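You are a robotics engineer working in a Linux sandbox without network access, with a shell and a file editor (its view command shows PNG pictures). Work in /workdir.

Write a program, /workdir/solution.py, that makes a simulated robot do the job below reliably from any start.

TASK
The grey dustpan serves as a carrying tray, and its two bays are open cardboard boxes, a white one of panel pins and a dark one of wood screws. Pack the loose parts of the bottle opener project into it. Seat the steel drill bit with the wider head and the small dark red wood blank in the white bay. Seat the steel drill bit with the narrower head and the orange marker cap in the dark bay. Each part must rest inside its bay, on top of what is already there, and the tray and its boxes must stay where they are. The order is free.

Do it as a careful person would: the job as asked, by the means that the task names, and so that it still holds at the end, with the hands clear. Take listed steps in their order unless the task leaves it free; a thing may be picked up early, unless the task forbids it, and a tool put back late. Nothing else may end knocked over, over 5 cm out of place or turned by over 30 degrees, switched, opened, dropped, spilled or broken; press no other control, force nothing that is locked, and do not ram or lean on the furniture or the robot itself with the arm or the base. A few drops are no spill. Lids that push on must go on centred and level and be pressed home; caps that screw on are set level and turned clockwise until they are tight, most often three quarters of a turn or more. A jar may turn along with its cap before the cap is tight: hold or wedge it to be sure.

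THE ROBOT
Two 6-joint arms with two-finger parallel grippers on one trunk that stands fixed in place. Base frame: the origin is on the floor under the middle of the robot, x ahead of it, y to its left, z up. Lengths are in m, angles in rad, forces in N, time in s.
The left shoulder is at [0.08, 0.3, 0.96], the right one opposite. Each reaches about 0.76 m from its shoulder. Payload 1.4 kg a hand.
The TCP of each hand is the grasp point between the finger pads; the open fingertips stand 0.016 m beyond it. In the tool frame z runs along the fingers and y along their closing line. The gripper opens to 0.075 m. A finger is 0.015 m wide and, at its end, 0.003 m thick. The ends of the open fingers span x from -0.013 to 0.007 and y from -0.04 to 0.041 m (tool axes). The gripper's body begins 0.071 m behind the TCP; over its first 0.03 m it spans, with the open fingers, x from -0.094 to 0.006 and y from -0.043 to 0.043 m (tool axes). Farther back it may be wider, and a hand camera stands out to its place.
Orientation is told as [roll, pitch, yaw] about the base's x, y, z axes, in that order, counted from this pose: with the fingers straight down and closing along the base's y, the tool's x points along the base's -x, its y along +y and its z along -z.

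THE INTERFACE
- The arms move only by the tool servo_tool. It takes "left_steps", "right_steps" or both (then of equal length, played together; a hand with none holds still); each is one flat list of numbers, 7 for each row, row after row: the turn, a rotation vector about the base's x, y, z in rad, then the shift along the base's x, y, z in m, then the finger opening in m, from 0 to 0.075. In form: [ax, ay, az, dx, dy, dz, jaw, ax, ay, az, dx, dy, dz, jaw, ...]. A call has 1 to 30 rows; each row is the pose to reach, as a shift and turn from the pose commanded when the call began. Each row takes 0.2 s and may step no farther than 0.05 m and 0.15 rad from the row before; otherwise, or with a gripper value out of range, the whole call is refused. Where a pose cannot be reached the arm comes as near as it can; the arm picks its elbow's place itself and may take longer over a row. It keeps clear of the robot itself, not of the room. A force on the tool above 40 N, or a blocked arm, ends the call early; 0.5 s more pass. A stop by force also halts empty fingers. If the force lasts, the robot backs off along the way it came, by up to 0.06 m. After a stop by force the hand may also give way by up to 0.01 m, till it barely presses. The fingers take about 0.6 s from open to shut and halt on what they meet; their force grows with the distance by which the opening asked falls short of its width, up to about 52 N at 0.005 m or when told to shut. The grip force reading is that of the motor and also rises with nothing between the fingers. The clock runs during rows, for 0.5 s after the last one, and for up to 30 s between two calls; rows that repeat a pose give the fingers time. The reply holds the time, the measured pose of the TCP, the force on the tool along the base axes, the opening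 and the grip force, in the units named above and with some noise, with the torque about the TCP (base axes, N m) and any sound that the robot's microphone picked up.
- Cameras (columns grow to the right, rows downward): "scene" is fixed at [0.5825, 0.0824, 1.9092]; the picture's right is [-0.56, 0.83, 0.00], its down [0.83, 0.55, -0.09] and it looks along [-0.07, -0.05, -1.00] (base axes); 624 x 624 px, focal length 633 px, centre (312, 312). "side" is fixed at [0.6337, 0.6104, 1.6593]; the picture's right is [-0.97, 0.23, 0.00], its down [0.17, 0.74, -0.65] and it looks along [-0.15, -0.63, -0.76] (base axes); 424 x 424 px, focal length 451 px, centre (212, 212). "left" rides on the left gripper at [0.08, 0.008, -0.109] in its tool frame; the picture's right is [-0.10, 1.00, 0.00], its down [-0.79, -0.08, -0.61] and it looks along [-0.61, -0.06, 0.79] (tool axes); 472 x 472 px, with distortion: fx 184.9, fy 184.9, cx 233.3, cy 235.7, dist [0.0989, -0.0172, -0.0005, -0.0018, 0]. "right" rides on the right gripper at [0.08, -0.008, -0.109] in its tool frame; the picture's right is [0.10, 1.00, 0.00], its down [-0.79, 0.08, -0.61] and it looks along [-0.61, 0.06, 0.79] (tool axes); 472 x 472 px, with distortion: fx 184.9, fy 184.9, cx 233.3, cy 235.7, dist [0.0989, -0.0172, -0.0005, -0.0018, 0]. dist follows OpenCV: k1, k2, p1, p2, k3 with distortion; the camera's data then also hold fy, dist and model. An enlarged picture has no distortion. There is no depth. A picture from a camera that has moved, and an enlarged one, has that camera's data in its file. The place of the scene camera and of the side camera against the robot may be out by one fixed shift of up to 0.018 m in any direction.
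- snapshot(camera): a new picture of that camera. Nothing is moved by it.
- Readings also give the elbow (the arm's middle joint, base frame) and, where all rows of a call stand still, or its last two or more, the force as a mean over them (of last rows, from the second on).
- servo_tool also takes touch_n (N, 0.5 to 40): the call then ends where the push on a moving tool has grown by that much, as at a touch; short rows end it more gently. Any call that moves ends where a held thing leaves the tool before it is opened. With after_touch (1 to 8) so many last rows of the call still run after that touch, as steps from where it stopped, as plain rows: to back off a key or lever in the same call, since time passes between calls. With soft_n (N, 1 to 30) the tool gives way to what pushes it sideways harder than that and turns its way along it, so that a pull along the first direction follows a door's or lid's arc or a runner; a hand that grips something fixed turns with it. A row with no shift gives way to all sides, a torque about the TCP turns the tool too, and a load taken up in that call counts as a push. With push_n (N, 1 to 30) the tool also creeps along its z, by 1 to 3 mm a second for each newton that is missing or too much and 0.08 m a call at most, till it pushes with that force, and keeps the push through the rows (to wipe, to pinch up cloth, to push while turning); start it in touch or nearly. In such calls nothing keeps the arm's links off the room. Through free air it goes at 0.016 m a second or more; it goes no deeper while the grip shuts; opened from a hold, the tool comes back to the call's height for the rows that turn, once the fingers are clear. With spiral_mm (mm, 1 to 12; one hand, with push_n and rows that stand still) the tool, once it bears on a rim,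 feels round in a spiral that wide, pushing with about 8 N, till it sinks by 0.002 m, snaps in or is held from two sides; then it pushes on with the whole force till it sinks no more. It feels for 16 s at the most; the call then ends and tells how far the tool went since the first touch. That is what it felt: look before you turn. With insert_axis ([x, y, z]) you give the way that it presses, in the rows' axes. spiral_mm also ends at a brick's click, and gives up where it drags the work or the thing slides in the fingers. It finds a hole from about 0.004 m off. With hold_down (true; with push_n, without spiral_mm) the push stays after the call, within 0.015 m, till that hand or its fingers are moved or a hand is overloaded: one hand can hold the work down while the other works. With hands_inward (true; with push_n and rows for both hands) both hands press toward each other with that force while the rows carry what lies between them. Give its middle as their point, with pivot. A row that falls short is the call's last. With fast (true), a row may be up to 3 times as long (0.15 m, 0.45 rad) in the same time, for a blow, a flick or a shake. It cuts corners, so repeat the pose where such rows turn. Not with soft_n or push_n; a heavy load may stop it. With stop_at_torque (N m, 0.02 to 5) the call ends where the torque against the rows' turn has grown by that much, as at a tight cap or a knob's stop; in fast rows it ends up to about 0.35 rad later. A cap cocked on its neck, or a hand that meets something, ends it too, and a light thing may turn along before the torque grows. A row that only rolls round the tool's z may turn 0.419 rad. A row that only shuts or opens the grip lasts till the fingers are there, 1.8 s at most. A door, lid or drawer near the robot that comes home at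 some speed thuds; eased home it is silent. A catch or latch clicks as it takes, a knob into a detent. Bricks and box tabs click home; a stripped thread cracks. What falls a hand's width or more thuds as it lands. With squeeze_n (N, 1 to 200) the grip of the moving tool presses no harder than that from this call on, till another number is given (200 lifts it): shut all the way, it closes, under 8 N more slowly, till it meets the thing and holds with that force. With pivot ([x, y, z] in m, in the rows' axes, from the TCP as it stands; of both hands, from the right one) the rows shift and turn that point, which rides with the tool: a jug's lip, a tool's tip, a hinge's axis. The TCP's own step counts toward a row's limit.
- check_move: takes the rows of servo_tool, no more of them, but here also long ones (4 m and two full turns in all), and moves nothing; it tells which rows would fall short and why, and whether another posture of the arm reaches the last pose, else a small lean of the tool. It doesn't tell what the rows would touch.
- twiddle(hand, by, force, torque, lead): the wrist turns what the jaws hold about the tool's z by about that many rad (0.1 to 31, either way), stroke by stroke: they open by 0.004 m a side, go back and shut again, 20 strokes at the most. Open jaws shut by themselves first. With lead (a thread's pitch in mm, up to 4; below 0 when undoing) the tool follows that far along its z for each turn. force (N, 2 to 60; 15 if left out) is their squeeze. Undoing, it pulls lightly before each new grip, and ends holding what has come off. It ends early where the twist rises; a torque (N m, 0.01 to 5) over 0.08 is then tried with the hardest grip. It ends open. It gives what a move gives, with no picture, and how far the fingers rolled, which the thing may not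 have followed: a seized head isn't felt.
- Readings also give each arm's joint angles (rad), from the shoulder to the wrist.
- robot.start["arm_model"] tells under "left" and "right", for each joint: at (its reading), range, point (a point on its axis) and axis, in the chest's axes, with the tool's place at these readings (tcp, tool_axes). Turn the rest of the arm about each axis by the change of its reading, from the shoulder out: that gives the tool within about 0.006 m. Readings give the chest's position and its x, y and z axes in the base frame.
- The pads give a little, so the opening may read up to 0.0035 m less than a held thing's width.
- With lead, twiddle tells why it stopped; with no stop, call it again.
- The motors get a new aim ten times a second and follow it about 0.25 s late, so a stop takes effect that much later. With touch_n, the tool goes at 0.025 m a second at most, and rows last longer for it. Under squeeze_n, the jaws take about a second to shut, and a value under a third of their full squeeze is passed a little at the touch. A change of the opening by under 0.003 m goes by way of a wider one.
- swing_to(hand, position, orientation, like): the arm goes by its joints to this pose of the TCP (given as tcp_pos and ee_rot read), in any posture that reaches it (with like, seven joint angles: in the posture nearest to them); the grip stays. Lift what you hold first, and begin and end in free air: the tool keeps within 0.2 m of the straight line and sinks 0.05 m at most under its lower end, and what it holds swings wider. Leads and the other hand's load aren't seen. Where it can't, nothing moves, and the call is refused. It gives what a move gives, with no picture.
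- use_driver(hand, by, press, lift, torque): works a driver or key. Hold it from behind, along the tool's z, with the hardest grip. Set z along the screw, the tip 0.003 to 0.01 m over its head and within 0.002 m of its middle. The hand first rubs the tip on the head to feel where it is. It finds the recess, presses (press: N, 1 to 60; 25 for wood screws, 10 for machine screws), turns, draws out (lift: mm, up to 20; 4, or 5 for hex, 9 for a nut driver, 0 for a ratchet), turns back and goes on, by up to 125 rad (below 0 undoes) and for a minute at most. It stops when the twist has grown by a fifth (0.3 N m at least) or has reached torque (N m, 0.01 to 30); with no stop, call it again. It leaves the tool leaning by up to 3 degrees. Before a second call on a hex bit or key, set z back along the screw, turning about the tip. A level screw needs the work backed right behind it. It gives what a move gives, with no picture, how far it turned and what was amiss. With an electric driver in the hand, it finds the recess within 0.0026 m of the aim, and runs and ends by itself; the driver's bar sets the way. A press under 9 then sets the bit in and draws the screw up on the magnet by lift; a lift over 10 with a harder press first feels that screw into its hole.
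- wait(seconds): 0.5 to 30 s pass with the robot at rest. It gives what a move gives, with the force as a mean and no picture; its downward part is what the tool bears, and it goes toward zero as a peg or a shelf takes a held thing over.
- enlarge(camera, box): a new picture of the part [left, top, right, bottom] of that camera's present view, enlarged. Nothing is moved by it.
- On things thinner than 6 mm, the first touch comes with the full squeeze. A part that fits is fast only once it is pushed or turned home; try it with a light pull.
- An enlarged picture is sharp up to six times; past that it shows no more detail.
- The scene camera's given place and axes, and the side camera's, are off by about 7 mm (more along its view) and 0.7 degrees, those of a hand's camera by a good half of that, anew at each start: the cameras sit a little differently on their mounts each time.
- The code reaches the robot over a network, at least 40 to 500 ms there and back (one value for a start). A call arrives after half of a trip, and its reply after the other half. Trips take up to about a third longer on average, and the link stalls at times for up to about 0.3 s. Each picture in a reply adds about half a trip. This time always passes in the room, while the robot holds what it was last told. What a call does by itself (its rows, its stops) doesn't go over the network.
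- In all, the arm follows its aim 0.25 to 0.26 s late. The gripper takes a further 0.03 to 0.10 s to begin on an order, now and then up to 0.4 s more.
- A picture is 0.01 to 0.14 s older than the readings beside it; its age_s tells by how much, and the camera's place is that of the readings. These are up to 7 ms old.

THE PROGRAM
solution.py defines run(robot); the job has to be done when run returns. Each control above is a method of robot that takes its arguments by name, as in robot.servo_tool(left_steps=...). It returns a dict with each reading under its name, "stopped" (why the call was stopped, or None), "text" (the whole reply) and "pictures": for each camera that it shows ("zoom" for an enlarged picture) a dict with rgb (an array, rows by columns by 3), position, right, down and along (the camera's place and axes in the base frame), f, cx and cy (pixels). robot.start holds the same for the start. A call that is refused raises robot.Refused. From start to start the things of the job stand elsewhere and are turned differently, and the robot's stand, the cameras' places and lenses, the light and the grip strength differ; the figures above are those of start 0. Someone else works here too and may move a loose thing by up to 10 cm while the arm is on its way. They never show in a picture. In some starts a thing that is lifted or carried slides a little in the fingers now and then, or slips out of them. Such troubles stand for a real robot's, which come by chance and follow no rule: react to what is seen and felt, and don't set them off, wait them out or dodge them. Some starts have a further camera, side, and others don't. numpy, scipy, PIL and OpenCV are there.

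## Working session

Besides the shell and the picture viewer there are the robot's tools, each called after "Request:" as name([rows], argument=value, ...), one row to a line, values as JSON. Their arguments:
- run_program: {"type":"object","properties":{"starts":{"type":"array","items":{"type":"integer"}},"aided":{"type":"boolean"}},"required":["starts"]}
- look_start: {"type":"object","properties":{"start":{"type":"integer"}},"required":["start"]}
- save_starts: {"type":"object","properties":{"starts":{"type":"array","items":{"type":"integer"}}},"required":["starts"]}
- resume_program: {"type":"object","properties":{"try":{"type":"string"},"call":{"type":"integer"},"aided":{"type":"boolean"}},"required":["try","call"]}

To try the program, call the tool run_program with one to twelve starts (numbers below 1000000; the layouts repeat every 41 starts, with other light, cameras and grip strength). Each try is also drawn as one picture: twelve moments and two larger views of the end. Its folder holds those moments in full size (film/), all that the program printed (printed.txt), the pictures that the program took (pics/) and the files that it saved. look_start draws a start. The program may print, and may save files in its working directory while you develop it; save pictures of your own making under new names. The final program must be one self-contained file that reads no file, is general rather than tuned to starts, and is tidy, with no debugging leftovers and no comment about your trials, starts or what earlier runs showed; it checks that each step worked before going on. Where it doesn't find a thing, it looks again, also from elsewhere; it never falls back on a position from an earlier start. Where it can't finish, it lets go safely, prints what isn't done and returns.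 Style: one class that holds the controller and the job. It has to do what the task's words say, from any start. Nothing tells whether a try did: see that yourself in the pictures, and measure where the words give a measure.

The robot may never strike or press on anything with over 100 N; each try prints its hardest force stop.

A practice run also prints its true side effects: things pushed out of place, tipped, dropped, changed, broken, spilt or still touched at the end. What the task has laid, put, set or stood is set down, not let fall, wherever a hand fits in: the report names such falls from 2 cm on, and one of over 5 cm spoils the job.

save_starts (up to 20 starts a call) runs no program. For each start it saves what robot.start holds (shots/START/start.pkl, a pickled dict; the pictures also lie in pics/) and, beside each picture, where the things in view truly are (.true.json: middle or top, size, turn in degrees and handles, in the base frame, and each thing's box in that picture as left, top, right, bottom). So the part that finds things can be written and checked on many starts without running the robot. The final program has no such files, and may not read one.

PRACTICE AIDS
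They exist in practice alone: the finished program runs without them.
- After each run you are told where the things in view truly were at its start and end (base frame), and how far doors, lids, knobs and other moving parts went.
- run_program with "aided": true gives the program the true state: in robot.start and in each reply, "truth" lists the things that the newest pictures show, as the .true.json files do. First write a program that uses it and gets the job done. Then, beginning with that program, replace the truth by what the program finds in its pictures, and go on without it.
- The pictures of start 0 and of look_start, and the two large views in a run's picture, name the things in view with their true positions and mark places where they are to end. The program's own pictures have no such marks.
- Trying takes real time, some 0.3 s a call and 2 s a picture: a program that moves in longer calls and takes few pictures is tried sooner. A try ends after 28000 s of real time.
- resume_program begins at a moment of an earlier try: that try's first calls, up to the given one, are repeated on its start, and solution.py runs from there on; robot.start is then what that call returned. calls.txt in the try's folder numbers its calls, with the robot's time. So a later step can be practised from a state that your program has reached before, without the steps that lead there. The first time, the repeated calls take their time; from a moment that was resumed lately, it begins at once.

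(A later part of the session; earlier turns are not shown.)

View /workdir/dev/m0.png

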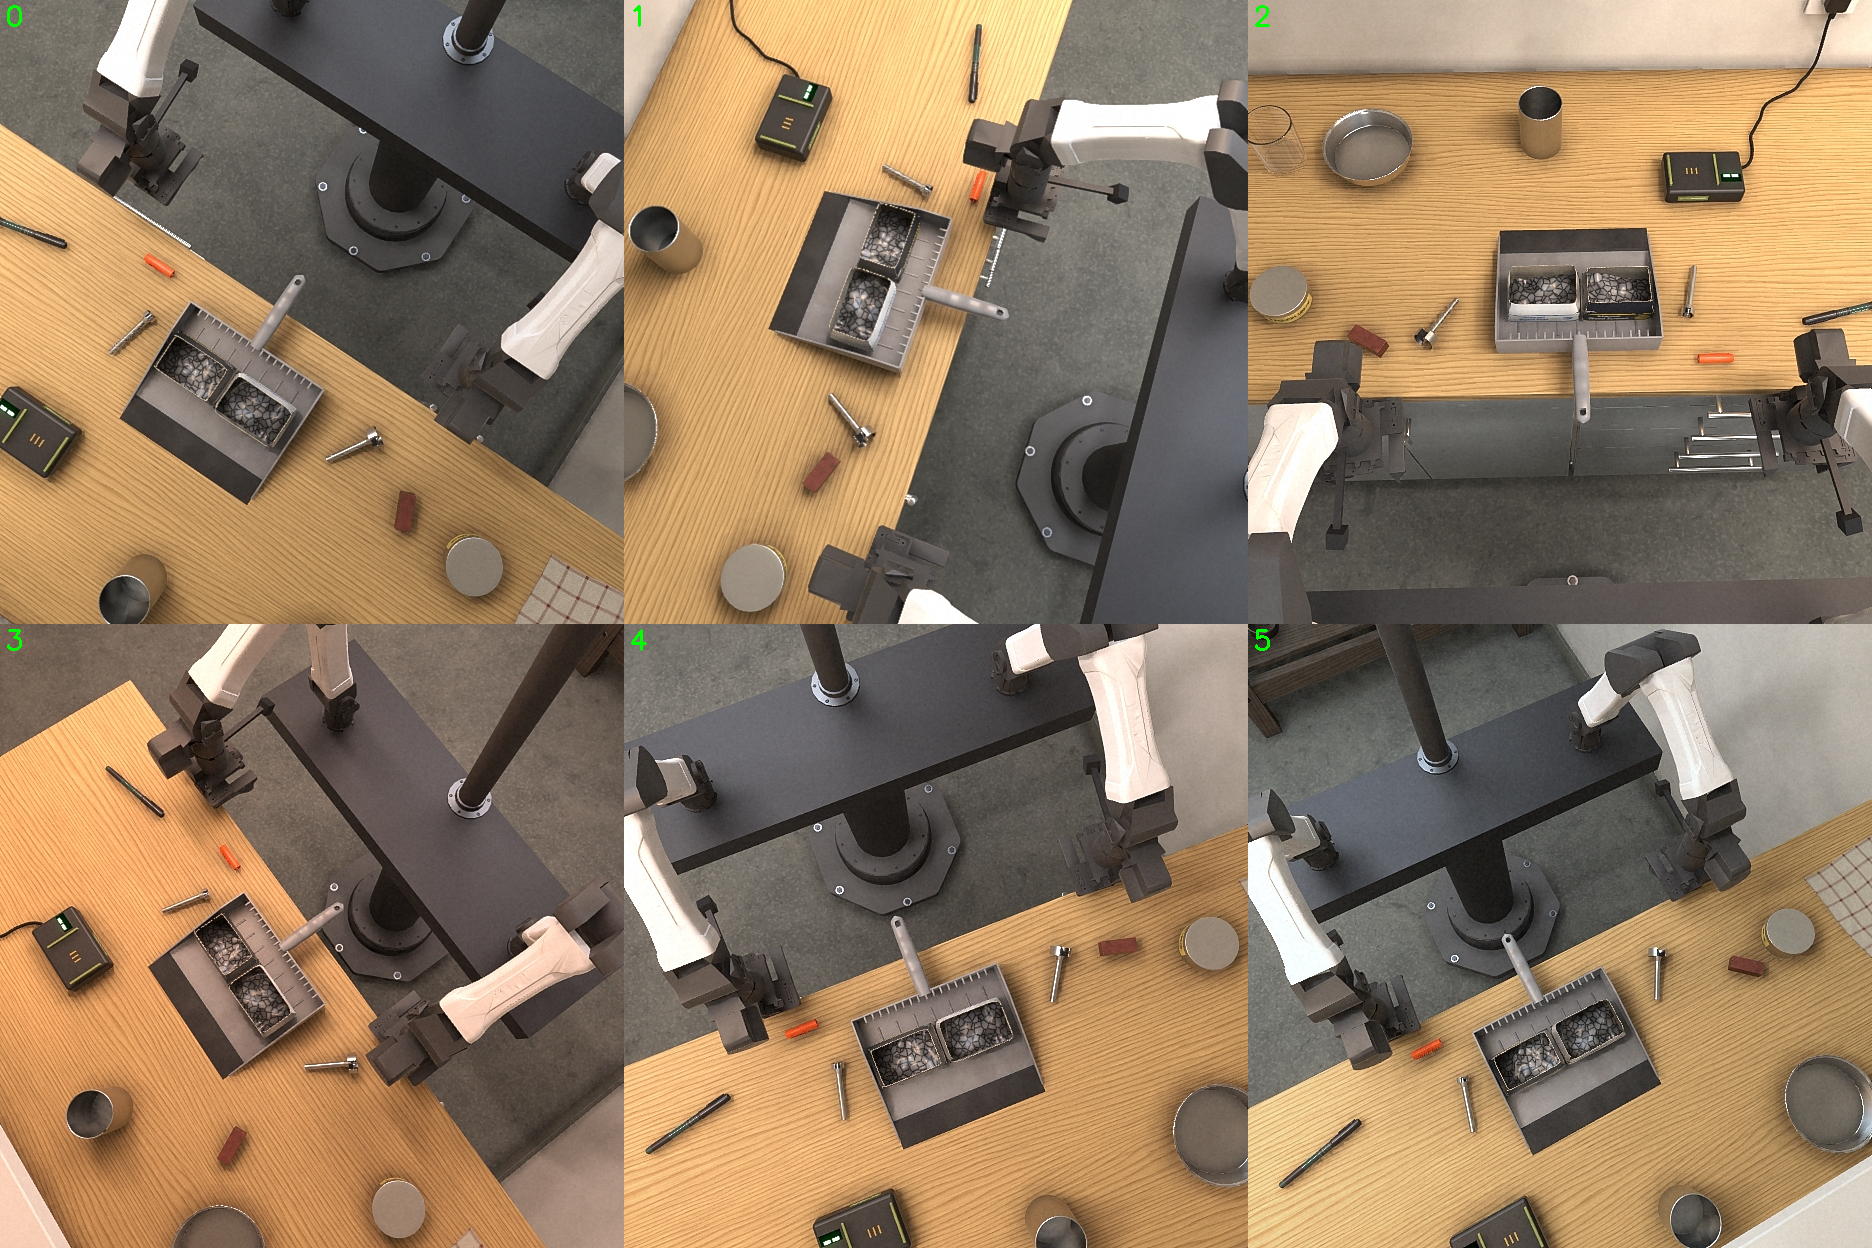

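View /workdir/dev/m1.png

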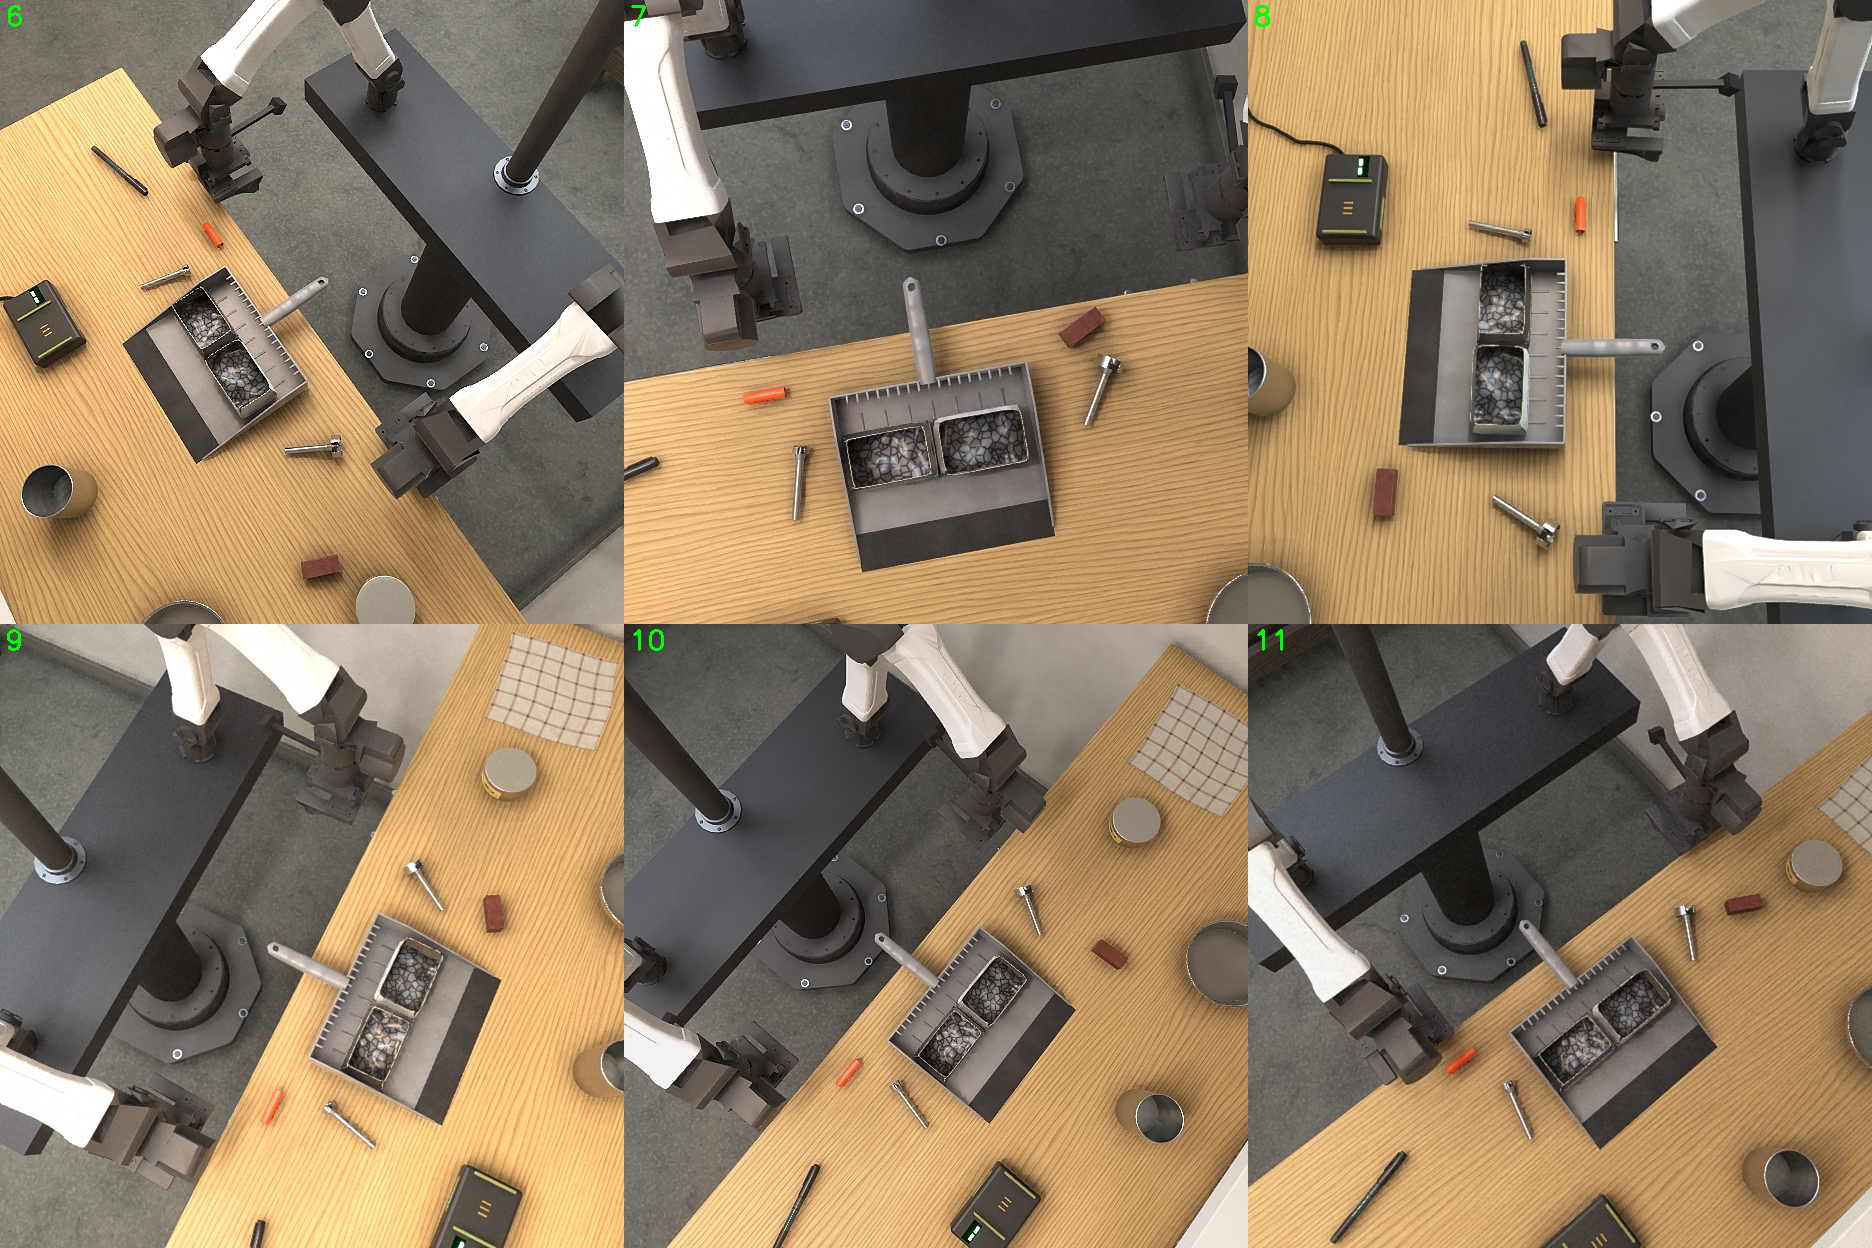

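```bash
cd /workdir && cat > solution.py <<'E'
import numpy as np, pickle
def proj(p,X):
    d=np.array(X)-p['position']; z=d@p['along']
    return p['cx']+p['f']*(d@p['right'])/z, p['cy']+p['f']*(d@p['down'])/z
def run(robot):
    s=robot.start
    T={t['name']:t for t in s['truth']} if isinstance(s['truth'],list) else None
    print(s['truth'])
    print([a for a in dir(robot) if not a.startswith('_')])
    out=[]
    for cam in ('scene','side'):
        p=s['pictures'][cam]
        b=(np.array(T['box of panel pins']['centre'])+T['box of wood screws']['centre'])/2
        for X,h in ((b,90),(T['box of panel pins']['centre'],50),(T['box of wood screws']['centre'],50),(T['35 mm Forstner bit']['centre'],45),(T['20 mm Forstner bit']['centre'],45),(np.array(s['right_tcp_pos'])+[0,0,.1],90)):
            u,v=proj(p,X)
            r=robot.enlarge(camera=cam,box=[int(u-h),int(v-h),int(u+h),int(v+h)])
            z=r['pictures']['zoom']
            print({k:(v.shape if k=='rgb' else v) for k,v in z.items()}, list(r))
            out.append(z)
    print(r['text'])
    r=robot.check_move(left_steps=[0,0,0,0.25,-0.25,0.1,0.05])
    print(r)
    r=robot.servo_tool(left_steps=[0,0,0,0,0,0.04,0.075, 0,0,0,0,0,0.08,0.075, 0,0,0,0,0,0.12,0.075,0,0,0,0,0,0.16,0.075])
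    print(r['text'],list(r),list(r['pictures']))
    r=robot.snapshot(camera='left')
    print(r['text'],list(r),list(r['pictures']))
    r=robot.enlarge(camera='left',box=[120,120,350,350])
    print({k:(v.shape if k=='rgb' else v) for k,v in r['pictures']['zoom'].items()})
    r=robot.wait(seconds=0.5)
    print(r['text'],list(r),list(r['pictures']))
E
```

```text
(no output)
```

Request:
run_program(starts=[0], aided=true)

```text
start 0: the program ran to its end; ended at 12 s after 17 calls; force stops 0; side effects: none; picture: runs/002_start0/film.png
truly, at the start (base frame, m): 35 mm Forstner bit middle [0.638, 0.208, 0.912], turned -90.0 degrees; box of panel pins middle [0.67, 0.05, 0.93], turned -90.0 degrees; red hardwood blank middle [0.674, 0.327, 0.91], turned 24.0 degrees; 20 mm Forstner bit middle [0.683, -0.181, 0.908], turned -90.0 degrees; box of wood screws middle [0.67, -0.063, 0.93], turned -90.0 degrees; orange marker cap middle [0.571, -0.206, 0.906], turned 0.0 degrees; black marker cap middle [0.632, -0.374, 0.907], turned -167.0 degrees; black marker middle [0.646, -0.432, 0.906], turned -167.0 degrees; wax tin middle [0.682, 0.45, 0.916], turned -90.0 degrees; wax tin lid middle [0.682, 0.45, 0.931], turned -90.0 degrees; top tool unit drawer middle [0.759, -0.31, 0.779], slid to 0.0 (shut 0.0, open 0.475); dustpan middle [0.632, -0.001, 0.932], turned 0.0 degrees; right finish cupboard door middle [0.561, 0.171, 0.511], turned to 0.0 degrees (shut 0.0, open 108.0); second tool unit drawer middle [0.759, -0.31, 0.635], slid to 0.0 (shut 0.0, open 0.475)
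truly, at the end (base frame, m): 35 mm Forstner bit middle [0.638, 0.208, 0.912], turned -90.0 degrees; box of panel pins middle [0.67, 0.05, 0.93], turned -90.0 degrees; red hardwood blank middle [0.674, 0.327, 0.91], turned 24.0 degrees; 20 mm Forstner bit middle [0.683, -0.181, 0.908], turned -90.0 degrees; box of wood screws middle [0.67, -0.063, 0.93], turned -90.0 degrees; orange marker cap middle [0.571, -0.206, 0.906], turned 0.0 degrees; black marker cap middle [0.632, -0.374, 0.907], turned -167.0 degrees; black marker middle [0.646, -0.432, 0.906], turned -167.0 degrees; wax tin lid middle [0.682, 0.45, 0.931], turned -90.0 degrees; wax tin middle [0.682, 0.45, 0.916], turned -90.0 degrees; top tool unit drawer middle [0.759, -0.31, 0.779], slid to 0.0 (shut 0.0, open 0.475); dustpan middle [0.632, -0.001, 0.932], turned 0.0 degrees; second tool unit drawer middle [0.759, -0.31, 0.635], slid to 0.0 (shut 0.0, open 0.475)
truly, parts that move: top tool unit drawer slides from 0 (shut) to 475 (open) mm: 0 at the start, 0 to 0 on the way, 0 at the end; right finish cupboard door turns from 0 (shut) to 108 (open) degrees: 0 at the start, 0 to 0 on the way, 0 at the end; second tool unit drawer slides from 0 (shut) to 475 (open) mm: 0 at the start, 0 to 0 on the way, 0 at the end
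e shoulder); short by 0.035 m and 0.0 rad)
right_tcp_pos: [0.3966, -0.3006, 0.8842]
right_ee_rot: [0.005, 0.002, 0.002]
right_force: [0.1, 0.2, 0.0]
right_ft_torque: [0.0, -0.01, 0.02]
right_gripper_width: 0.075
right_grip_force: 0.0
right_joint angles: [-0.003, 0.468, 0.0, 1.628, 1.047, 1.566, -0.005]
right_elbow: [0.1991, -0.301, 1.1959]
left joints allow a turn about the tool's z of: [2.094, -2.094]
chest position: [-0.0002, 0.0001, 0.96]
chest axes: [[1.0, 0.0, 0.0], [0.0, 1.0, 0.0], [0.0, 0.0, 1.0]] ['stopped', 'text', 'time', 'left_tcp_pos', 'left_ee_rot', 'left_force', 'left_ft_torque', 'left_gripper_width', 'left_grip_force', 'left_joint angles', 'left_elbow', 'left hand out of reach, approached as far as the arm can', 'right_tcp_pos', 'right_ee_rot', 'right_force', 'right_ft_torque', 'right_gripper_width', 'right_grip_force', 'right_joint angles', 'right_elbow', "left joints allow a turn about the tool's z of", 'chest position', 'chest axes', 'truth', 'pictures'] []
taken ['stopped', 'text', 'taken', 'truth', 'pictures'] ['left']
{'position': array([0.3163, 0.3066, 1.1195]), 'right': array([0.1063, 0.9943, 0.0096]), 'down': array([ 0.777 , -0.0891,  0.6232]), 'along': array([ 0.6205, -0.0589, -0.782 ]), 'f': 392.1, 'cx': 231.9, 'cy': 237.1, 'age_s': 0.032, 'rgb': (472, 472, 3)}
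time: 12.3
left_tcp_pos: [0.3987, 0.2997, 1.0111]
left_ee_rot: [0.009, -0.016, -0.009]
left_force: [-5.0, 0.6, -1.8]
left_mean force: [-4.11, -0.1, -2.37]
left_ft_torque: [0.0, -0.04, 0.02]
left_gripper_width: 0.075
left_grip_force: 0.1
left_joint angles: [0.005, 0.442, 0.0, 1.157, 1.527, 1.58, -0.003]
left_elbow: [0.1928, 0.2989, 1.1987]
right_tcp_pos: [0.3966, -0.3006, 0.8842]
right_ee_rot: [0.005, 0.002, 0.002]
right_force: [0.3, 0.1, 0.4]
right_mean force: [-0.16, 0.01, 0.05]
right_ft_torque: [-0.02, 0.0, -0.05]
right_gripper_width: 0.075
right_grip_force: 0.1
right_joint angles: [-0.003, 0.468, 0.0, 1.628, 1.047, 1.566, -0.005]
right_elbow: [0.1991, -0.301, 1.1959]
chest position: [-0.0002, 0.0001, 0.96]
chest axes: [[1.0, 0.0, 0.0], [0.0, 1.0, 0.0], [0.0, 0.0, 1.0]] ['stopped', 'text', 'time', 'left_tcp_pos', 'left_ee_rot', 'left_force', 'left_mean force', 'left_ft_torque', 'left_gripper_width', 'left_grip_force', 'left_joint angles', 'left_elbow', 'right_tcp_pos', 'right_ee_rot', 'right_force', 'right_mean force', 'right_ft_torque', 'right_gripper_width', 'right_grip_force', 'right_joint angles', 'right_elbow', 'chest position', 'chest axes', 'truth', 'pictures'] []
```

```bash
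cd /workdir && ls runs/002_start0 runs/002_start0/*/; cat runs/002_start0/calls.txt | cut -c1-200; sed -n 2,60p runs/002_start0/printed.txt | cut -c1-700 | grep -v "^right_" | awk 'NR<3||NR>13'
```

```text
runs/002_start0:
calls.txt
film
film.png
pics
printed.txt
solution.py

runs/002_start0/film/:
00_0s.png
01_0s.png
02_5s.png
03_5s.png
04_5s.png
05_5s.png
06_11s.png
07_11s.png
08_11s.png
09_11s.png
10_12s.png
11_12s.png

runs/002_start0/pics/:
000_left.json
000_left.png
000_right.json
000_right.png
000_scene.json
000_scene.png
000_side.json
000_side.png
001_zoom.json
001_zoom.png
002_zoom.json
002_zoom.png
003_zoom.json
003_zoom.png
004_zoom.json
004_zoom.png
005_zoom.json
005_zoom.png
006_zoom.json
006_zoom.png
007_zoom.json
007_zoom.png
008_zoom.json
008_zoom.png
009_zoom.json
009_zoom.png
011_zoom.json
011_zoom.png
012_zoom.json
012_zoom.png
013_zoom.json
013_zoom.png
016_left.json
016_left.png
017_zoom.json
017_zoom.png
1 0.2 s enlarge
2 0.9 s enlarge
3 1.5 s enlarge
4 2.1 s enlarge
5 2.8 s enlarge
6 3.4 s enlarge
7 4.0 s enlarge
8 4.7 s enlarge
9 5.3 s enlarge
10 6.0 s enlarge
11 6.6 s enlarge
12 7.2 s enlarge
13 7.8 s check_move
14 9.6 s servo_tool
15 10.0 s snapshot
16 10.6 s enlarge
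17 12.3 s wait
['Refused', 'start']
{'position': array([0.5825, 0.0824, 1.9092]), 'right': array([-0.5568,  0.8307,  0.    ]), 'down': array([ 0.8273,  0.5545, -0.0903]), 'along': array([-0.075 , -0.0503, -0.9959]), 'f': 2193.8, 'cx': 589.3, 'cy': 62.4, 'age_s': 0.107, 'rgb': (624, 624, 3)} ['stopped', 'text', '3.47 times; it has an f, cx and cy of its own', 'truth', 'pictures']
2.36 times; it has an f, cx and cy of its own
{'stopped': None, 'text': 'left hand would fall short: row 1 (row 1: joint 4 at its end (1 is at the shoulder); short by 0.229 m and 0.0 rad; no clear posture reaches the last pose from here)', 'left hand would fall short': 'row 1 (row 1: joint 4 at its end (1 is at the shoulder); short by 0.229 m and 0.0 rad; no clear posture reaches the last pose from here)', 'truth': [{'name': '35 mm Forstner bit', 'centre': [0.638, 0.208, 0.912], 'size': [0.035, 0.035, 0.091], 'yaw': -90.0, 'tilt': 99, 'foot_top_z': [0.884, 0.94]}, {'name': 'box of panel pins', 'centre': [0.67, 0.05, 0.93], 'size': [0.112, 0.072, 0.052], 'yaw': -90.0, 'tilt': 0, 'foot_top_z': [0.903, 0.956]}, {'name': 'red hardwood blank
time: 9.6
left_tcp_pos: [0.3986, 0.2997, 1.011]
left_ee_rot: [0.009, -0.014, -0.009]
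left_force: [-4.3, 0.2, -2.8]
left_ft_torque: [0.02, -0.05, -0.01]
left_gripper_width: 0.075
left_grip_force: 0.1
left_joint angles: [0.005, 0.442, 0.0, 1.157, 1.529, 1.58, -0.003]
left_elbow: [0.1928, 0.2989, 1.1987]
left hand out of reach, approached as far as the arm can: row 4 (row 4: joint 4 at its end (1 is at the shoulder); short by 0.035 m and 0.0 rad)
left joints allow a turn about the tool's z of: [2.094, -2.094]
chest position: [-0.0002, 0.0001, 0.96]
chest axes: [[1.0, 0.0, 0.0], [0.0, 1.0, 0.0], [0.0, 0.0, 1.0]] ['stopped', 'text', 'time', 'left_tcp_pos', 'left_ee_rot', 'left_force', 'left_ft_torque', 'left_gripper_width', 'left_grip_force', 'left_joint angles', 'left_elbow', 'left hand out of reach, approached as far as the arm can', 'right_tcp_pos', 'right_ee_rot', 'right_force', 'right_ft_torque', 'right_gripper_width', 'right_grip_force', 'right_joint angles', 'right_elbow', "left joints allow a turn about the tool's z of", 'chest position', 'chest axes', 'truth', 'pictures'] []
taken ['stopped', 'text', 'taken', 'truth', 'pictures'] ['left']
{'position': array([0.3163, 0.3066, 1.1195]), 'right': array([0.1063, 0.9943, 0.0096]), 'down': array([ 0.777 , -0.0891,  0.6232]), 'along': array([ 0.6205, -0.0589, -0.782 ]), 'f': 392.1, 'cx': 231.9, 'cy': 237.1, 'age_s': 0.032, 'rgb': (472, 472, 3)}
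time: 12.3
left_tcp_pos: [0.3987, 0.2997, 1.0111]
left_ee_rot: [0.009, -0.016, -0.009]
left_force: [-5.0, 0.6, -1.8]
left_mean force: [-4.11, -0.1, -2.37]
left_ft_torque: [0.0, -0.04, 0.02]
left_gripper_width: 0.075
left_grip_force: 0.1
left_joint angles: [0.005, 0.442, 0.0, 1.157, 1.527, 1.58, -0.003]
left_elbow: [0.1928, 0.2989, 1.1987]
chest position: [-0.0002, 0.0001, 0.96]
chest axes: [[1.0, 0.0, 0.0], [0.0, 1.0, 0.0], [0.0, 0.0, 1.0]] ['stopped', 'text', 'time', 'left_tcp_pos', 'left_ee_rot', 'left_force', 'left_mean force', 'left_ft_torque', 'left_gripper_width', 'left_grip_force', 'left_joint angles', 'left_elbow', 'right_tcp_pos', 'right_ee_rot', 'right_force', 'right_mean force', 'right_ft_torque', 'right_gripper_width', 'right_grip_force', 'right_joint angles', 'right_elbow', 'chest position', 'chest axes', 'truth', 'pictures'] []
```

```bash
cd /workdir && cat > dev/tile.py <<'E'
import sys,cv2,numpy as np,os
out=sys.argv[1]; n=int(sys.argv[2]); sz=int(sys.argv[3]); ims=[]
for f in sys.argv[4:]:
    im=cv2.imread(f); h,w=im.shape[:2]; k=sz/max(h,w)
    im=cv2.resize(im,(int(w*k),int(h*k)),interpolation=cv2.INTER_AREA if k<1 else cv2.INTER_CUBIC)
    cv2.putText(im,os.path.basename(f)[:-4],(5,18),0,0.55,(0,255,0),1,cv2.LINE_AA); ims.append(im)
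H=max(i.shape[0] for i in ims);W=max(i.shape[1] for i in ims)
ims=[cv2.copyMakeBorder(i,0,H-i.shape[0],0,W-i.shape[1],0) for i in ims]
while len(ims)%n: ims.append(ims[0]*0)
cv2.imwrite(out,np.vstack([np.hstack(ims[i:i+n]) for i in range(0,len(ims),n)]))
E
P=runs/002_start0/pics; python3 dev/tile.py dev/t.png 3 560 $P/001_zoom.png $P/002_zoom.png $P/003_zoom.png $P/004_zoom.png $P/005_zoom.png $P/006_zoom.png $P/007_zoom.png $P/011_zoom.png $P/013_zoom.png
```

```text
(no output)
```

View /workdir/dev/t.png

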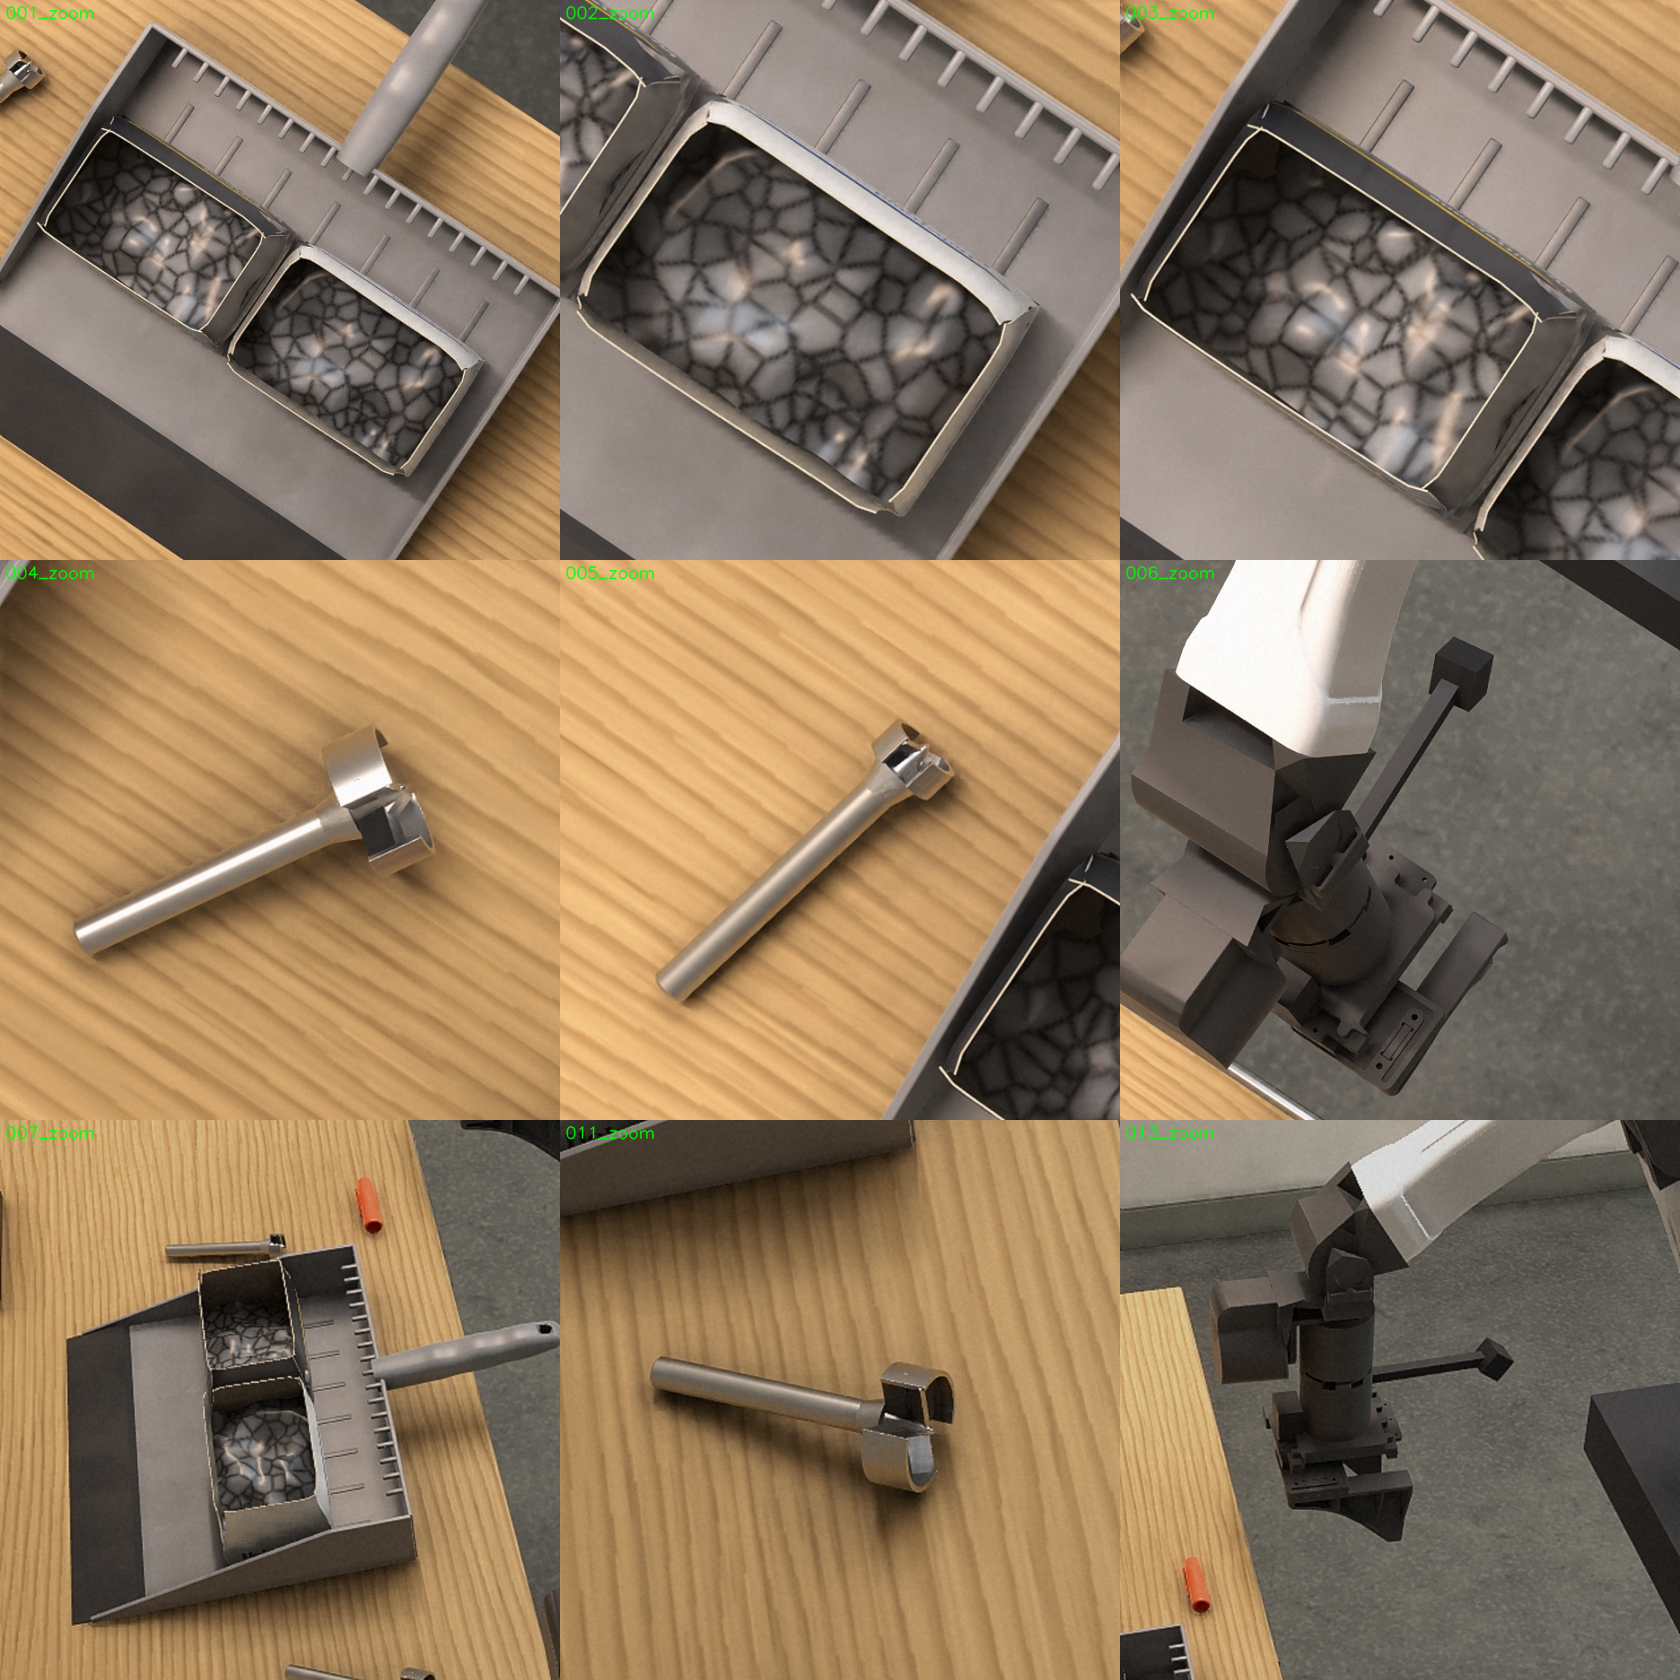

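View /workdir/runs/002_start0/film.png

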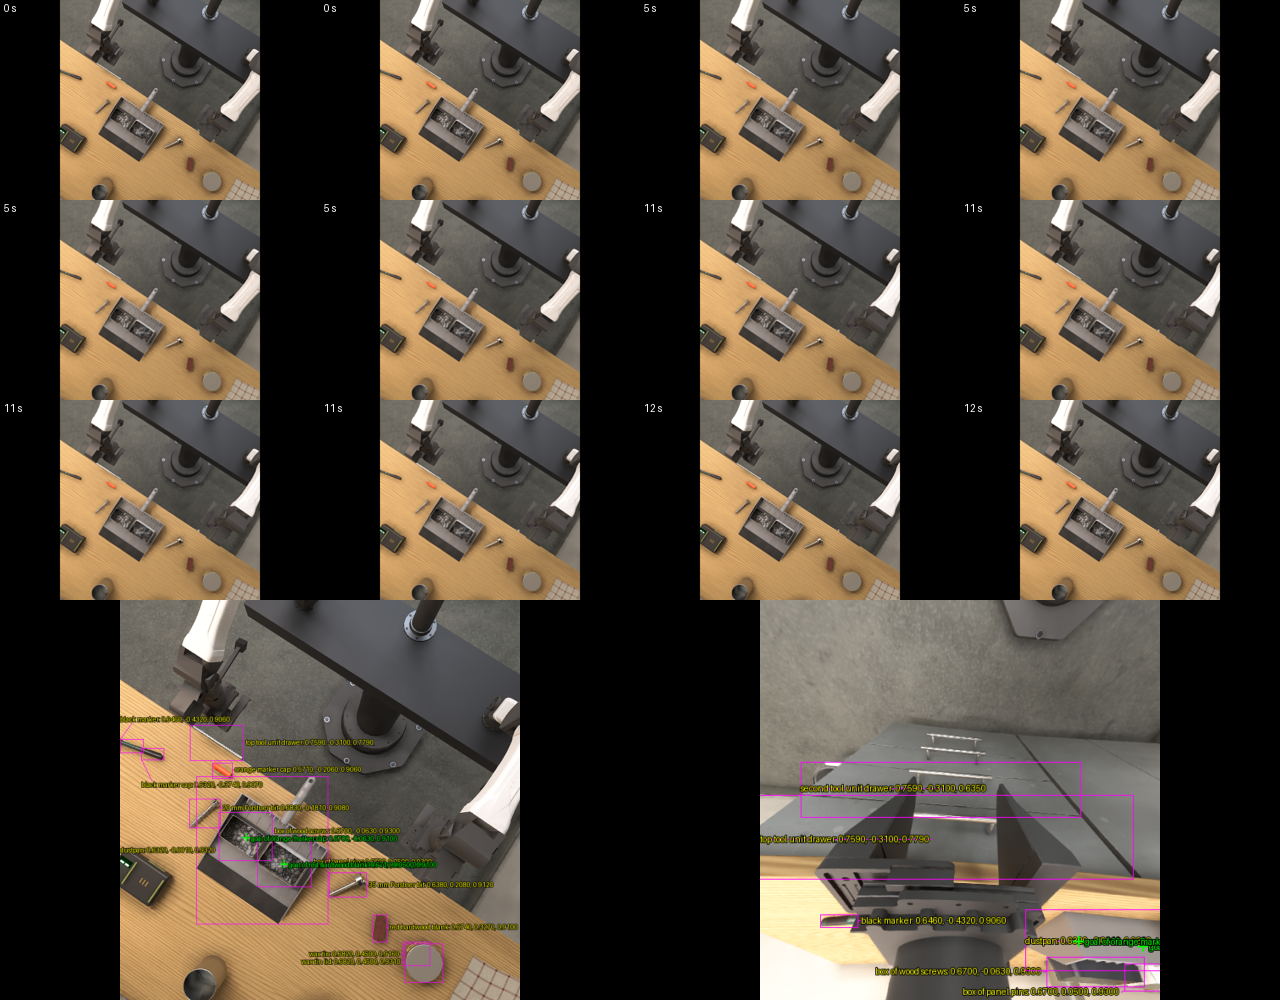

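```bash
cd /workdir && cat > dev/kin.py <<'E'
import numpy as np, pickle, cv2, time
from scipy.spatial.transform import Rotation as Rot
DOWN=np.diag([-1.,1.,-1.])
def rv(v): return Rot.from_rotvec(v).as_matrix()
def lg(R): return Rot.from_matrix(R).as_rotvec()
def pose_of(r,h): return np.array(r[h+'_tcp_pos']), Rot.from_euler('xyz',r[h+'_ee_rot']).as_matrix()@DOWN
class Arm:
    def __init__(s,start,h):
        m=start['arm_model'][h]; s.h=h
        k=[0,1,3,4,5,6]; s.k=k
        c=np.array(start['chest position'])
        s.q0=np.array(m['at'])[k]; s.rng=np.array(m['range'])[k]
        s.pt=np.array(m['point'])[k]+c; s.ax=np.array(m['axis'])[k]; s.ax/=np.linalg.norm(s.ax,axis=1)[:,None]
        s.p0=np.array(m['tcp'])+c; s.R0=Rot.from_matrix(np.array(m['tool_axes']).T).as_matrix()
    def fk(s,q,jac=False):
        R=np.eye(3); t=np.zeros(3); A=[];P=[]
        for i in range(6):
            A.append(R@s.ax[i]);P.append(R@s.pt[i]+t)
            Ri=rv(s.ax[i]*(q[i]-s.q0[i])); t=t+R@(s.pt[i]-Ri@s.pt[i]); R=R@Ri
        p=R@s.p0+t
        if jac:
            A=np.array(A);P=np.array(P)
            return p,R@s.R0,np.vstack([np.cross(A,p-P).T,A.T])
        return p,R@s.R0
    def ik(s,p,R,q):
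        q=np.array(q,float)
        for _ in range(100):
            a,B,J=s.fk(q,True); e=np.r_[p-a,lg(R@B.T)]
            if np.abs(e).max()<1e-5: break
            d=np.linalg.solve(J.T@J+1e-4*np.eye(6),J.T@e); q=np.clip(q+d*min(1,.3/np.abs(d).max()),s.rng[:,0],s.rng[:,1])
        return q,np.abs(e).max()
def tool(yaw,tilt,roll):
    return rv([0,0,np.radians(yaw)])@rv([0,-np.radians(tilt),0])@rv([0,0,np.radians(roll)])@DOWN
def proj(p,X):
    d=np.array(X)-p['position']; z=d@p['along']
    return p['cx']+p['f']*(d@p['right'])/z, p['cy']+p['f']*(d@p['down'])/z
class Ctl:
    def __init__(s,robot):
        s.robot=robot; s.r=robot.start; s.arm={h:Arm(robot.start,h) for h in('left','right')}; s.jaw={'left':.075,'right':.075}; s.log=[]
    def q(s,h): return np.array(s.r[h+'_joint angles'])[[0,1,3,4,5,6]]
    def pose(s,h): return pose_of(s.r,h)
    def go(s,h,p,R,jaw=None,step=.03,**kw):
        if jaw is not None: s.jaw[h]=jaw
        a,B=s.pose(h); d=np.array(p)-a; w=lg(R@B.T)
        n=int(max(np.linalg.norm(d)/step,np.linalg.norm(w)/.12))+1
        rows=[]
        for i in range(1,n+1): rows+=[*(w*i/n),*(d*i/n),s.jaw[h]]
        s.r=s.robot.servo_tool(**{h+'_steps':[float(x) for x in rows]},**kw)
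        a,B=s.pose(h); f=s.arm[h].fk(s.q(h))
        print(h,'t',s.r['time'],'err mm',np.round((a-p)*1e3,1),'deg',np.round(np.degrees(lg(B@R.T)),1),'fk',np.round((f[0]-a)*1e3,1),np.round(np.degrees(lg(f[1]@B.T)),1),'F',s.r[h+'_force'],s.r['stopped'],[v for k,v in s.r.items() if 'reach' in k])
    def shot(s,cam,tag,box=None):
        r=s.robot.snapshot(camera=cam) if box is None else s.robot.enlarge(camera=cam,box=[int(x) for x in box])
        p=list(r['pictures'].values())[0]
        s.log.append(dict(cam=cam,tag=tag,pic=p,r={k:v for k,v in s.r.items() if k not in('pictures','text')},truth=r.get('truth')))
        return p
    def zoom(s,cam,X,half,tag):
        p=s.robot.start['pictures'][cam]; u,v=proj(p,X); n=p['rgb'].shape[0]
        h=half*p['f']/((np.array(X)-p['position'])@p['along']); u=np.clip(u,h,n-h); v=np.clip(v,h,n-h)
        return s.shot(cam,tag,[u-h,v-h,u+h,v+h])
    def save(s): pickle.dump(dict(start=s.robot.start,log=s.log),open('log.pkl','wb'))
E
cat > dev/e1.py <<'E'
def run(robot):
    c=Ctl(robot); h='left'
    T={t['name']:np.array(t['centre']) for t in robot.start['truth']}
    w=T['box of panel pins']; d=T['box of wood screws']; m=(w+d)/2
    for cam in('scene','side'):
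        if cam in robot.start['pictures']:
            c.zoom(cam,m,.17,'pan'); c.zoom(cam,w,.08,'white'); c.zoom(cam,d,.08,'dark')
    c.zoom('scene',T['35 mm Forstner bit'],.17,'left')
    p,R=c.pose(h)
    c.go(h,p+[0,0,.1],R)
    P=np.array([w[0]+.08,w[1]+.2,1.06])
    c.go(h,[.5,.28,1.1],tool(0,45,0))
    for jaw in (.075,.02):
      for roll in (0,90,-90):
        R=tool(0,90,roll)
        c.go(h,P,R,jaw); c.go(h,P,R)
        p,R=c.pose(h)
        c.zoom('scene',p+R@[-.02,0,-.08],.13,f'g{roll}_{jaw}')
        if jaw<.05: c.zoom('side',p+R@[-.02,0,-.08],.13,f'g{roll}_{jaw}')
        c.shot(h,f'g{roll}_{jaw}')
    c.save()
E
cat dev/kin.py dev/e1.py > solution.py
```

```text
(no output)
```

Request:
run_program(starts=[4], aided=true)

```text
start 4: the program ran to its end; ended at 42 s after 36 calls; force stops 0; side effects: none; picture: runs/003_start4/film.png
truly, at the start (base frame, m): 35 mm Forstner bit middle [0.588, 0.158, 0.912], turned -90.0 degrees; box of panel pins middle [0.62, 0.0, 0.93], turned -90.0 degrees; red hardwood blank middle [0.583, 0.267, 0.91], turned 76.0 degrees; 20 mm Forstner bit middle [0.633, -0.231, 0.908], turned -90.0 degrees; box of wood screws middle [0.62, -0.113, 0.93], turned -90.0 degrees; orange marker cap middle [0.521, -0.256, 0.906], turned 0.0 degrees; black marker cap middle [0.582, -0.424, 0.907], turned -167.0 degrees; wax tin middle [0.632, 0.4, 0.916], turned -90.0 degrees; wax tin lid middle [0.632, 0.4, 0.931], turned -90.0 degrees; black marker middle [0.596, -0.482, 0.906], turned -167.0 degrees; dustpan middle [0.582, -0.051, 0.932], turned 0.0 degrees; top tool unit drawer middle [0.709, -0.36, 0.779], slid to 0.0 (shut 0.0, open 0.475); cotton rag middle [0.645, 0.608, 0.901], its own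 corners [[0.532, 0.697, 0.901], [0.554, 0.501, 0.901], [0.751, 0.522, 0.901], [0.729, 0.718, 0.901]], 100% lying open; second tool unit drawer middle [0.709, -0.36, 0.635], slid to 0.0 (shut 0.0, open 0.475); left finish cupboard door middle [0.511, 0.459, 0.511], turned to 0.0 degrees (shut 0.0, open 108.0); right finish cupboard door middle [0.511, 0.121, 0.511], turned to 0.0 degrees (shut 0.0, open 108.0)
truly, at the end (base frame, m): 35 mm Forstner bit middle [0.588, 0.158, 0.912], turned -90.0 degrees; box of panel pins middle [0.62, 0.0, 0.93], turned -90.0 degrees; red hardwood blank middle [0.583, 0.267, 0.91], turned 76.0 degrees; 20 mm Forstner bit middle [0.633, -0.231, 0.908], turned -90.0 degrees; box of wood screws middle [0.62, -0.113, 0.93], turned -90.0 degrees; orange marker cap middle [0.521, -0.256, 0.906], turned 0.0 degrees; black marker cap middle [0.582, -0.424, 0.907], turned -167.0 degrees; wax tin lid middle [0.632, 0.4, 0.931], turned -90.0 degrees; wax tin middle [0.632, 0.4, 0.916], turned -90.0 degrees; steel parts dish middle [0.902, 0.29, 0.921], turned -90.0 degrees; black marker middle [0.596, -0.482, 0.906], turned -167.0 degrees; dustpan middle [0.582, -0.051, 0.932], turned 0.0 degrees; tin pot middle [0.932, 0.0, 0.95], turned -90.0 degrees; top tool unit drawer middle [0.709, -0.36, 0.779], slid to 0.0 (shut 0.0, open 0.475); second tool unit drawer middle [0.709, -0.36, 0.635], slid to 0.0 (shut 0.0, open 0.475); cotton rag middle [0.645, 0.608, 0.901], its own corners [[0.532, 0.697, 0.901], [0.554, 0.501, 0.901], [0.751, 0.522, 0.901], [0.729, 0.718, 0.901]], 100% lying open
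truly, parts that move: top tool unit drawer slides from 0 (shut) to 475 (open) mm: 0 at the start, 0 to 0 on the way, 0 at the end; second tool unit drawer slides from 0 (shut) to 475 (open) mm: 0 at the start, 0 to 0 on the way, 0 at the end; left finish cupboard door turns from 0 (shut) to 108 (open) degrees: 0 at the start, 0 to 0 on the way, 0 at the end; right finish cupboard door turns from 0 (shut) to 108 (open) degrees: 0 at the start, 0 to 0 on the way, 0 at the end
left t 4.6 err mm [-2.3  0.2 -6.8] deg [ 0.  1. -0.] fk [0.  0.1 0.3] [ 0.  0. -0.] F [-1.6, 0.3, -2.5] None []
left t 6.8 err mm [2.3 0.6 3.9] deg [ 0.2 -0.2 -0.2] fk [0.2 0.4 0.5] [ 0. -0. -0.] F [6.6, 0.5, 5.4] None []
left t 9.2 err mm [-2.4  1.1  1.6] deg [-0.3 -0.2  0.1] fk [0.1 0.2 0.5] [-0.  -0.1 -0. ] F [-9.2, 2.4, -0.6] None []
left t 10.2 err mm [ 0.8 -0.3  3.9] deg [-0.2 -0.6 -0.1] fk [ 0.1 -0.3  0.9] [-0.  -0.1 -0. ] F [-6.3, 2.4, -0.6] None []
left t 14.7 err mm [ 0.6 -3.7  5.1] deg [ 0.7 -0.6  0.1] fk [ 0.  -0.2  1. ] [ 0.  -0.1 -0. ] F [-4.4, -1.0, 3.2] None []
left t 15.8 err mm [0.6 0.4 0.4] deg [-0.2 -0.1  0. ] fk [ 0.1 -0.2 -1.1] [-0.   0.1  0. ] F [-0.3, -1.2, 0.2] None []
left t 18.5 err mm [0.4 2.4 0.5] deg [152.6  -0.2  -0. ] fk [0.2 0.8 1.3] [-0.  -0.2 -0. ] F [-0.3, -0.1, 2.1] None ['row 5 (row 5: joint 6 at its end (1 is at the shoulder); short by 0.0 m and 0.105 rad)']
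left t 19.5 err mm [0.4 2.4 0.4] deg [152.6  -0.2  -0. ] fk [-0.   0.9  0.5] [-0. -0. -0.] F [0.0, 0.0, 1.4] None ['row 1 (row 1: joint 6 at its end (1 is at the shoulder); short by 0.0 m and 0.122 rad)']
left t 24.8 err mm [  0.9  -0.6 -15. ] deg [-0.5  0.4  0.1] fk [0.1 0.1 0. ] [-0.   0.1 -0. ] F [-2.3, 0.8, -2.9] None []
left t 25.8 err mm [ 1.1  0.1 -8.6] deg [ 0.   0.7 -0. ] fk [-0.2 -0.5  0.9] [ 0.  0. -0.] F [-0.2, 0.3, -2.8] None []
left t 30.7 err mm [-2.  -2.  20.8] deg [0.7 0.1 1. ] fk [0.1 1.  0.3] [-0.  -0.   0.1] F [2.8, -1.0, 2.2] None []
left t 31.7 err mm [ 0.2 -0.3  3. ] deg [ 0.2 -0.   0.2] fk [ 0.3  0.1 -0.4] [0.1 0.  0. ] F [0.5, -0.5, 1.2] None []
left t 39.2 err mm [0.5 3.6 0.7] deg [-1.1 -0.9  0.1] fk [-0.   0.4  0.6] [ 0.  -0.1  0.1] F [0.3, -0.7, 1.4] None []
left t 40.2 err mm [-0.3 -0.2 -1. ] deg [ 0.1 -0.3 -0. ] fk [-0.1  0.3 -0. ] [0.  0.1 0. ] F [-0.2, 1.3, 0.1] None []
```

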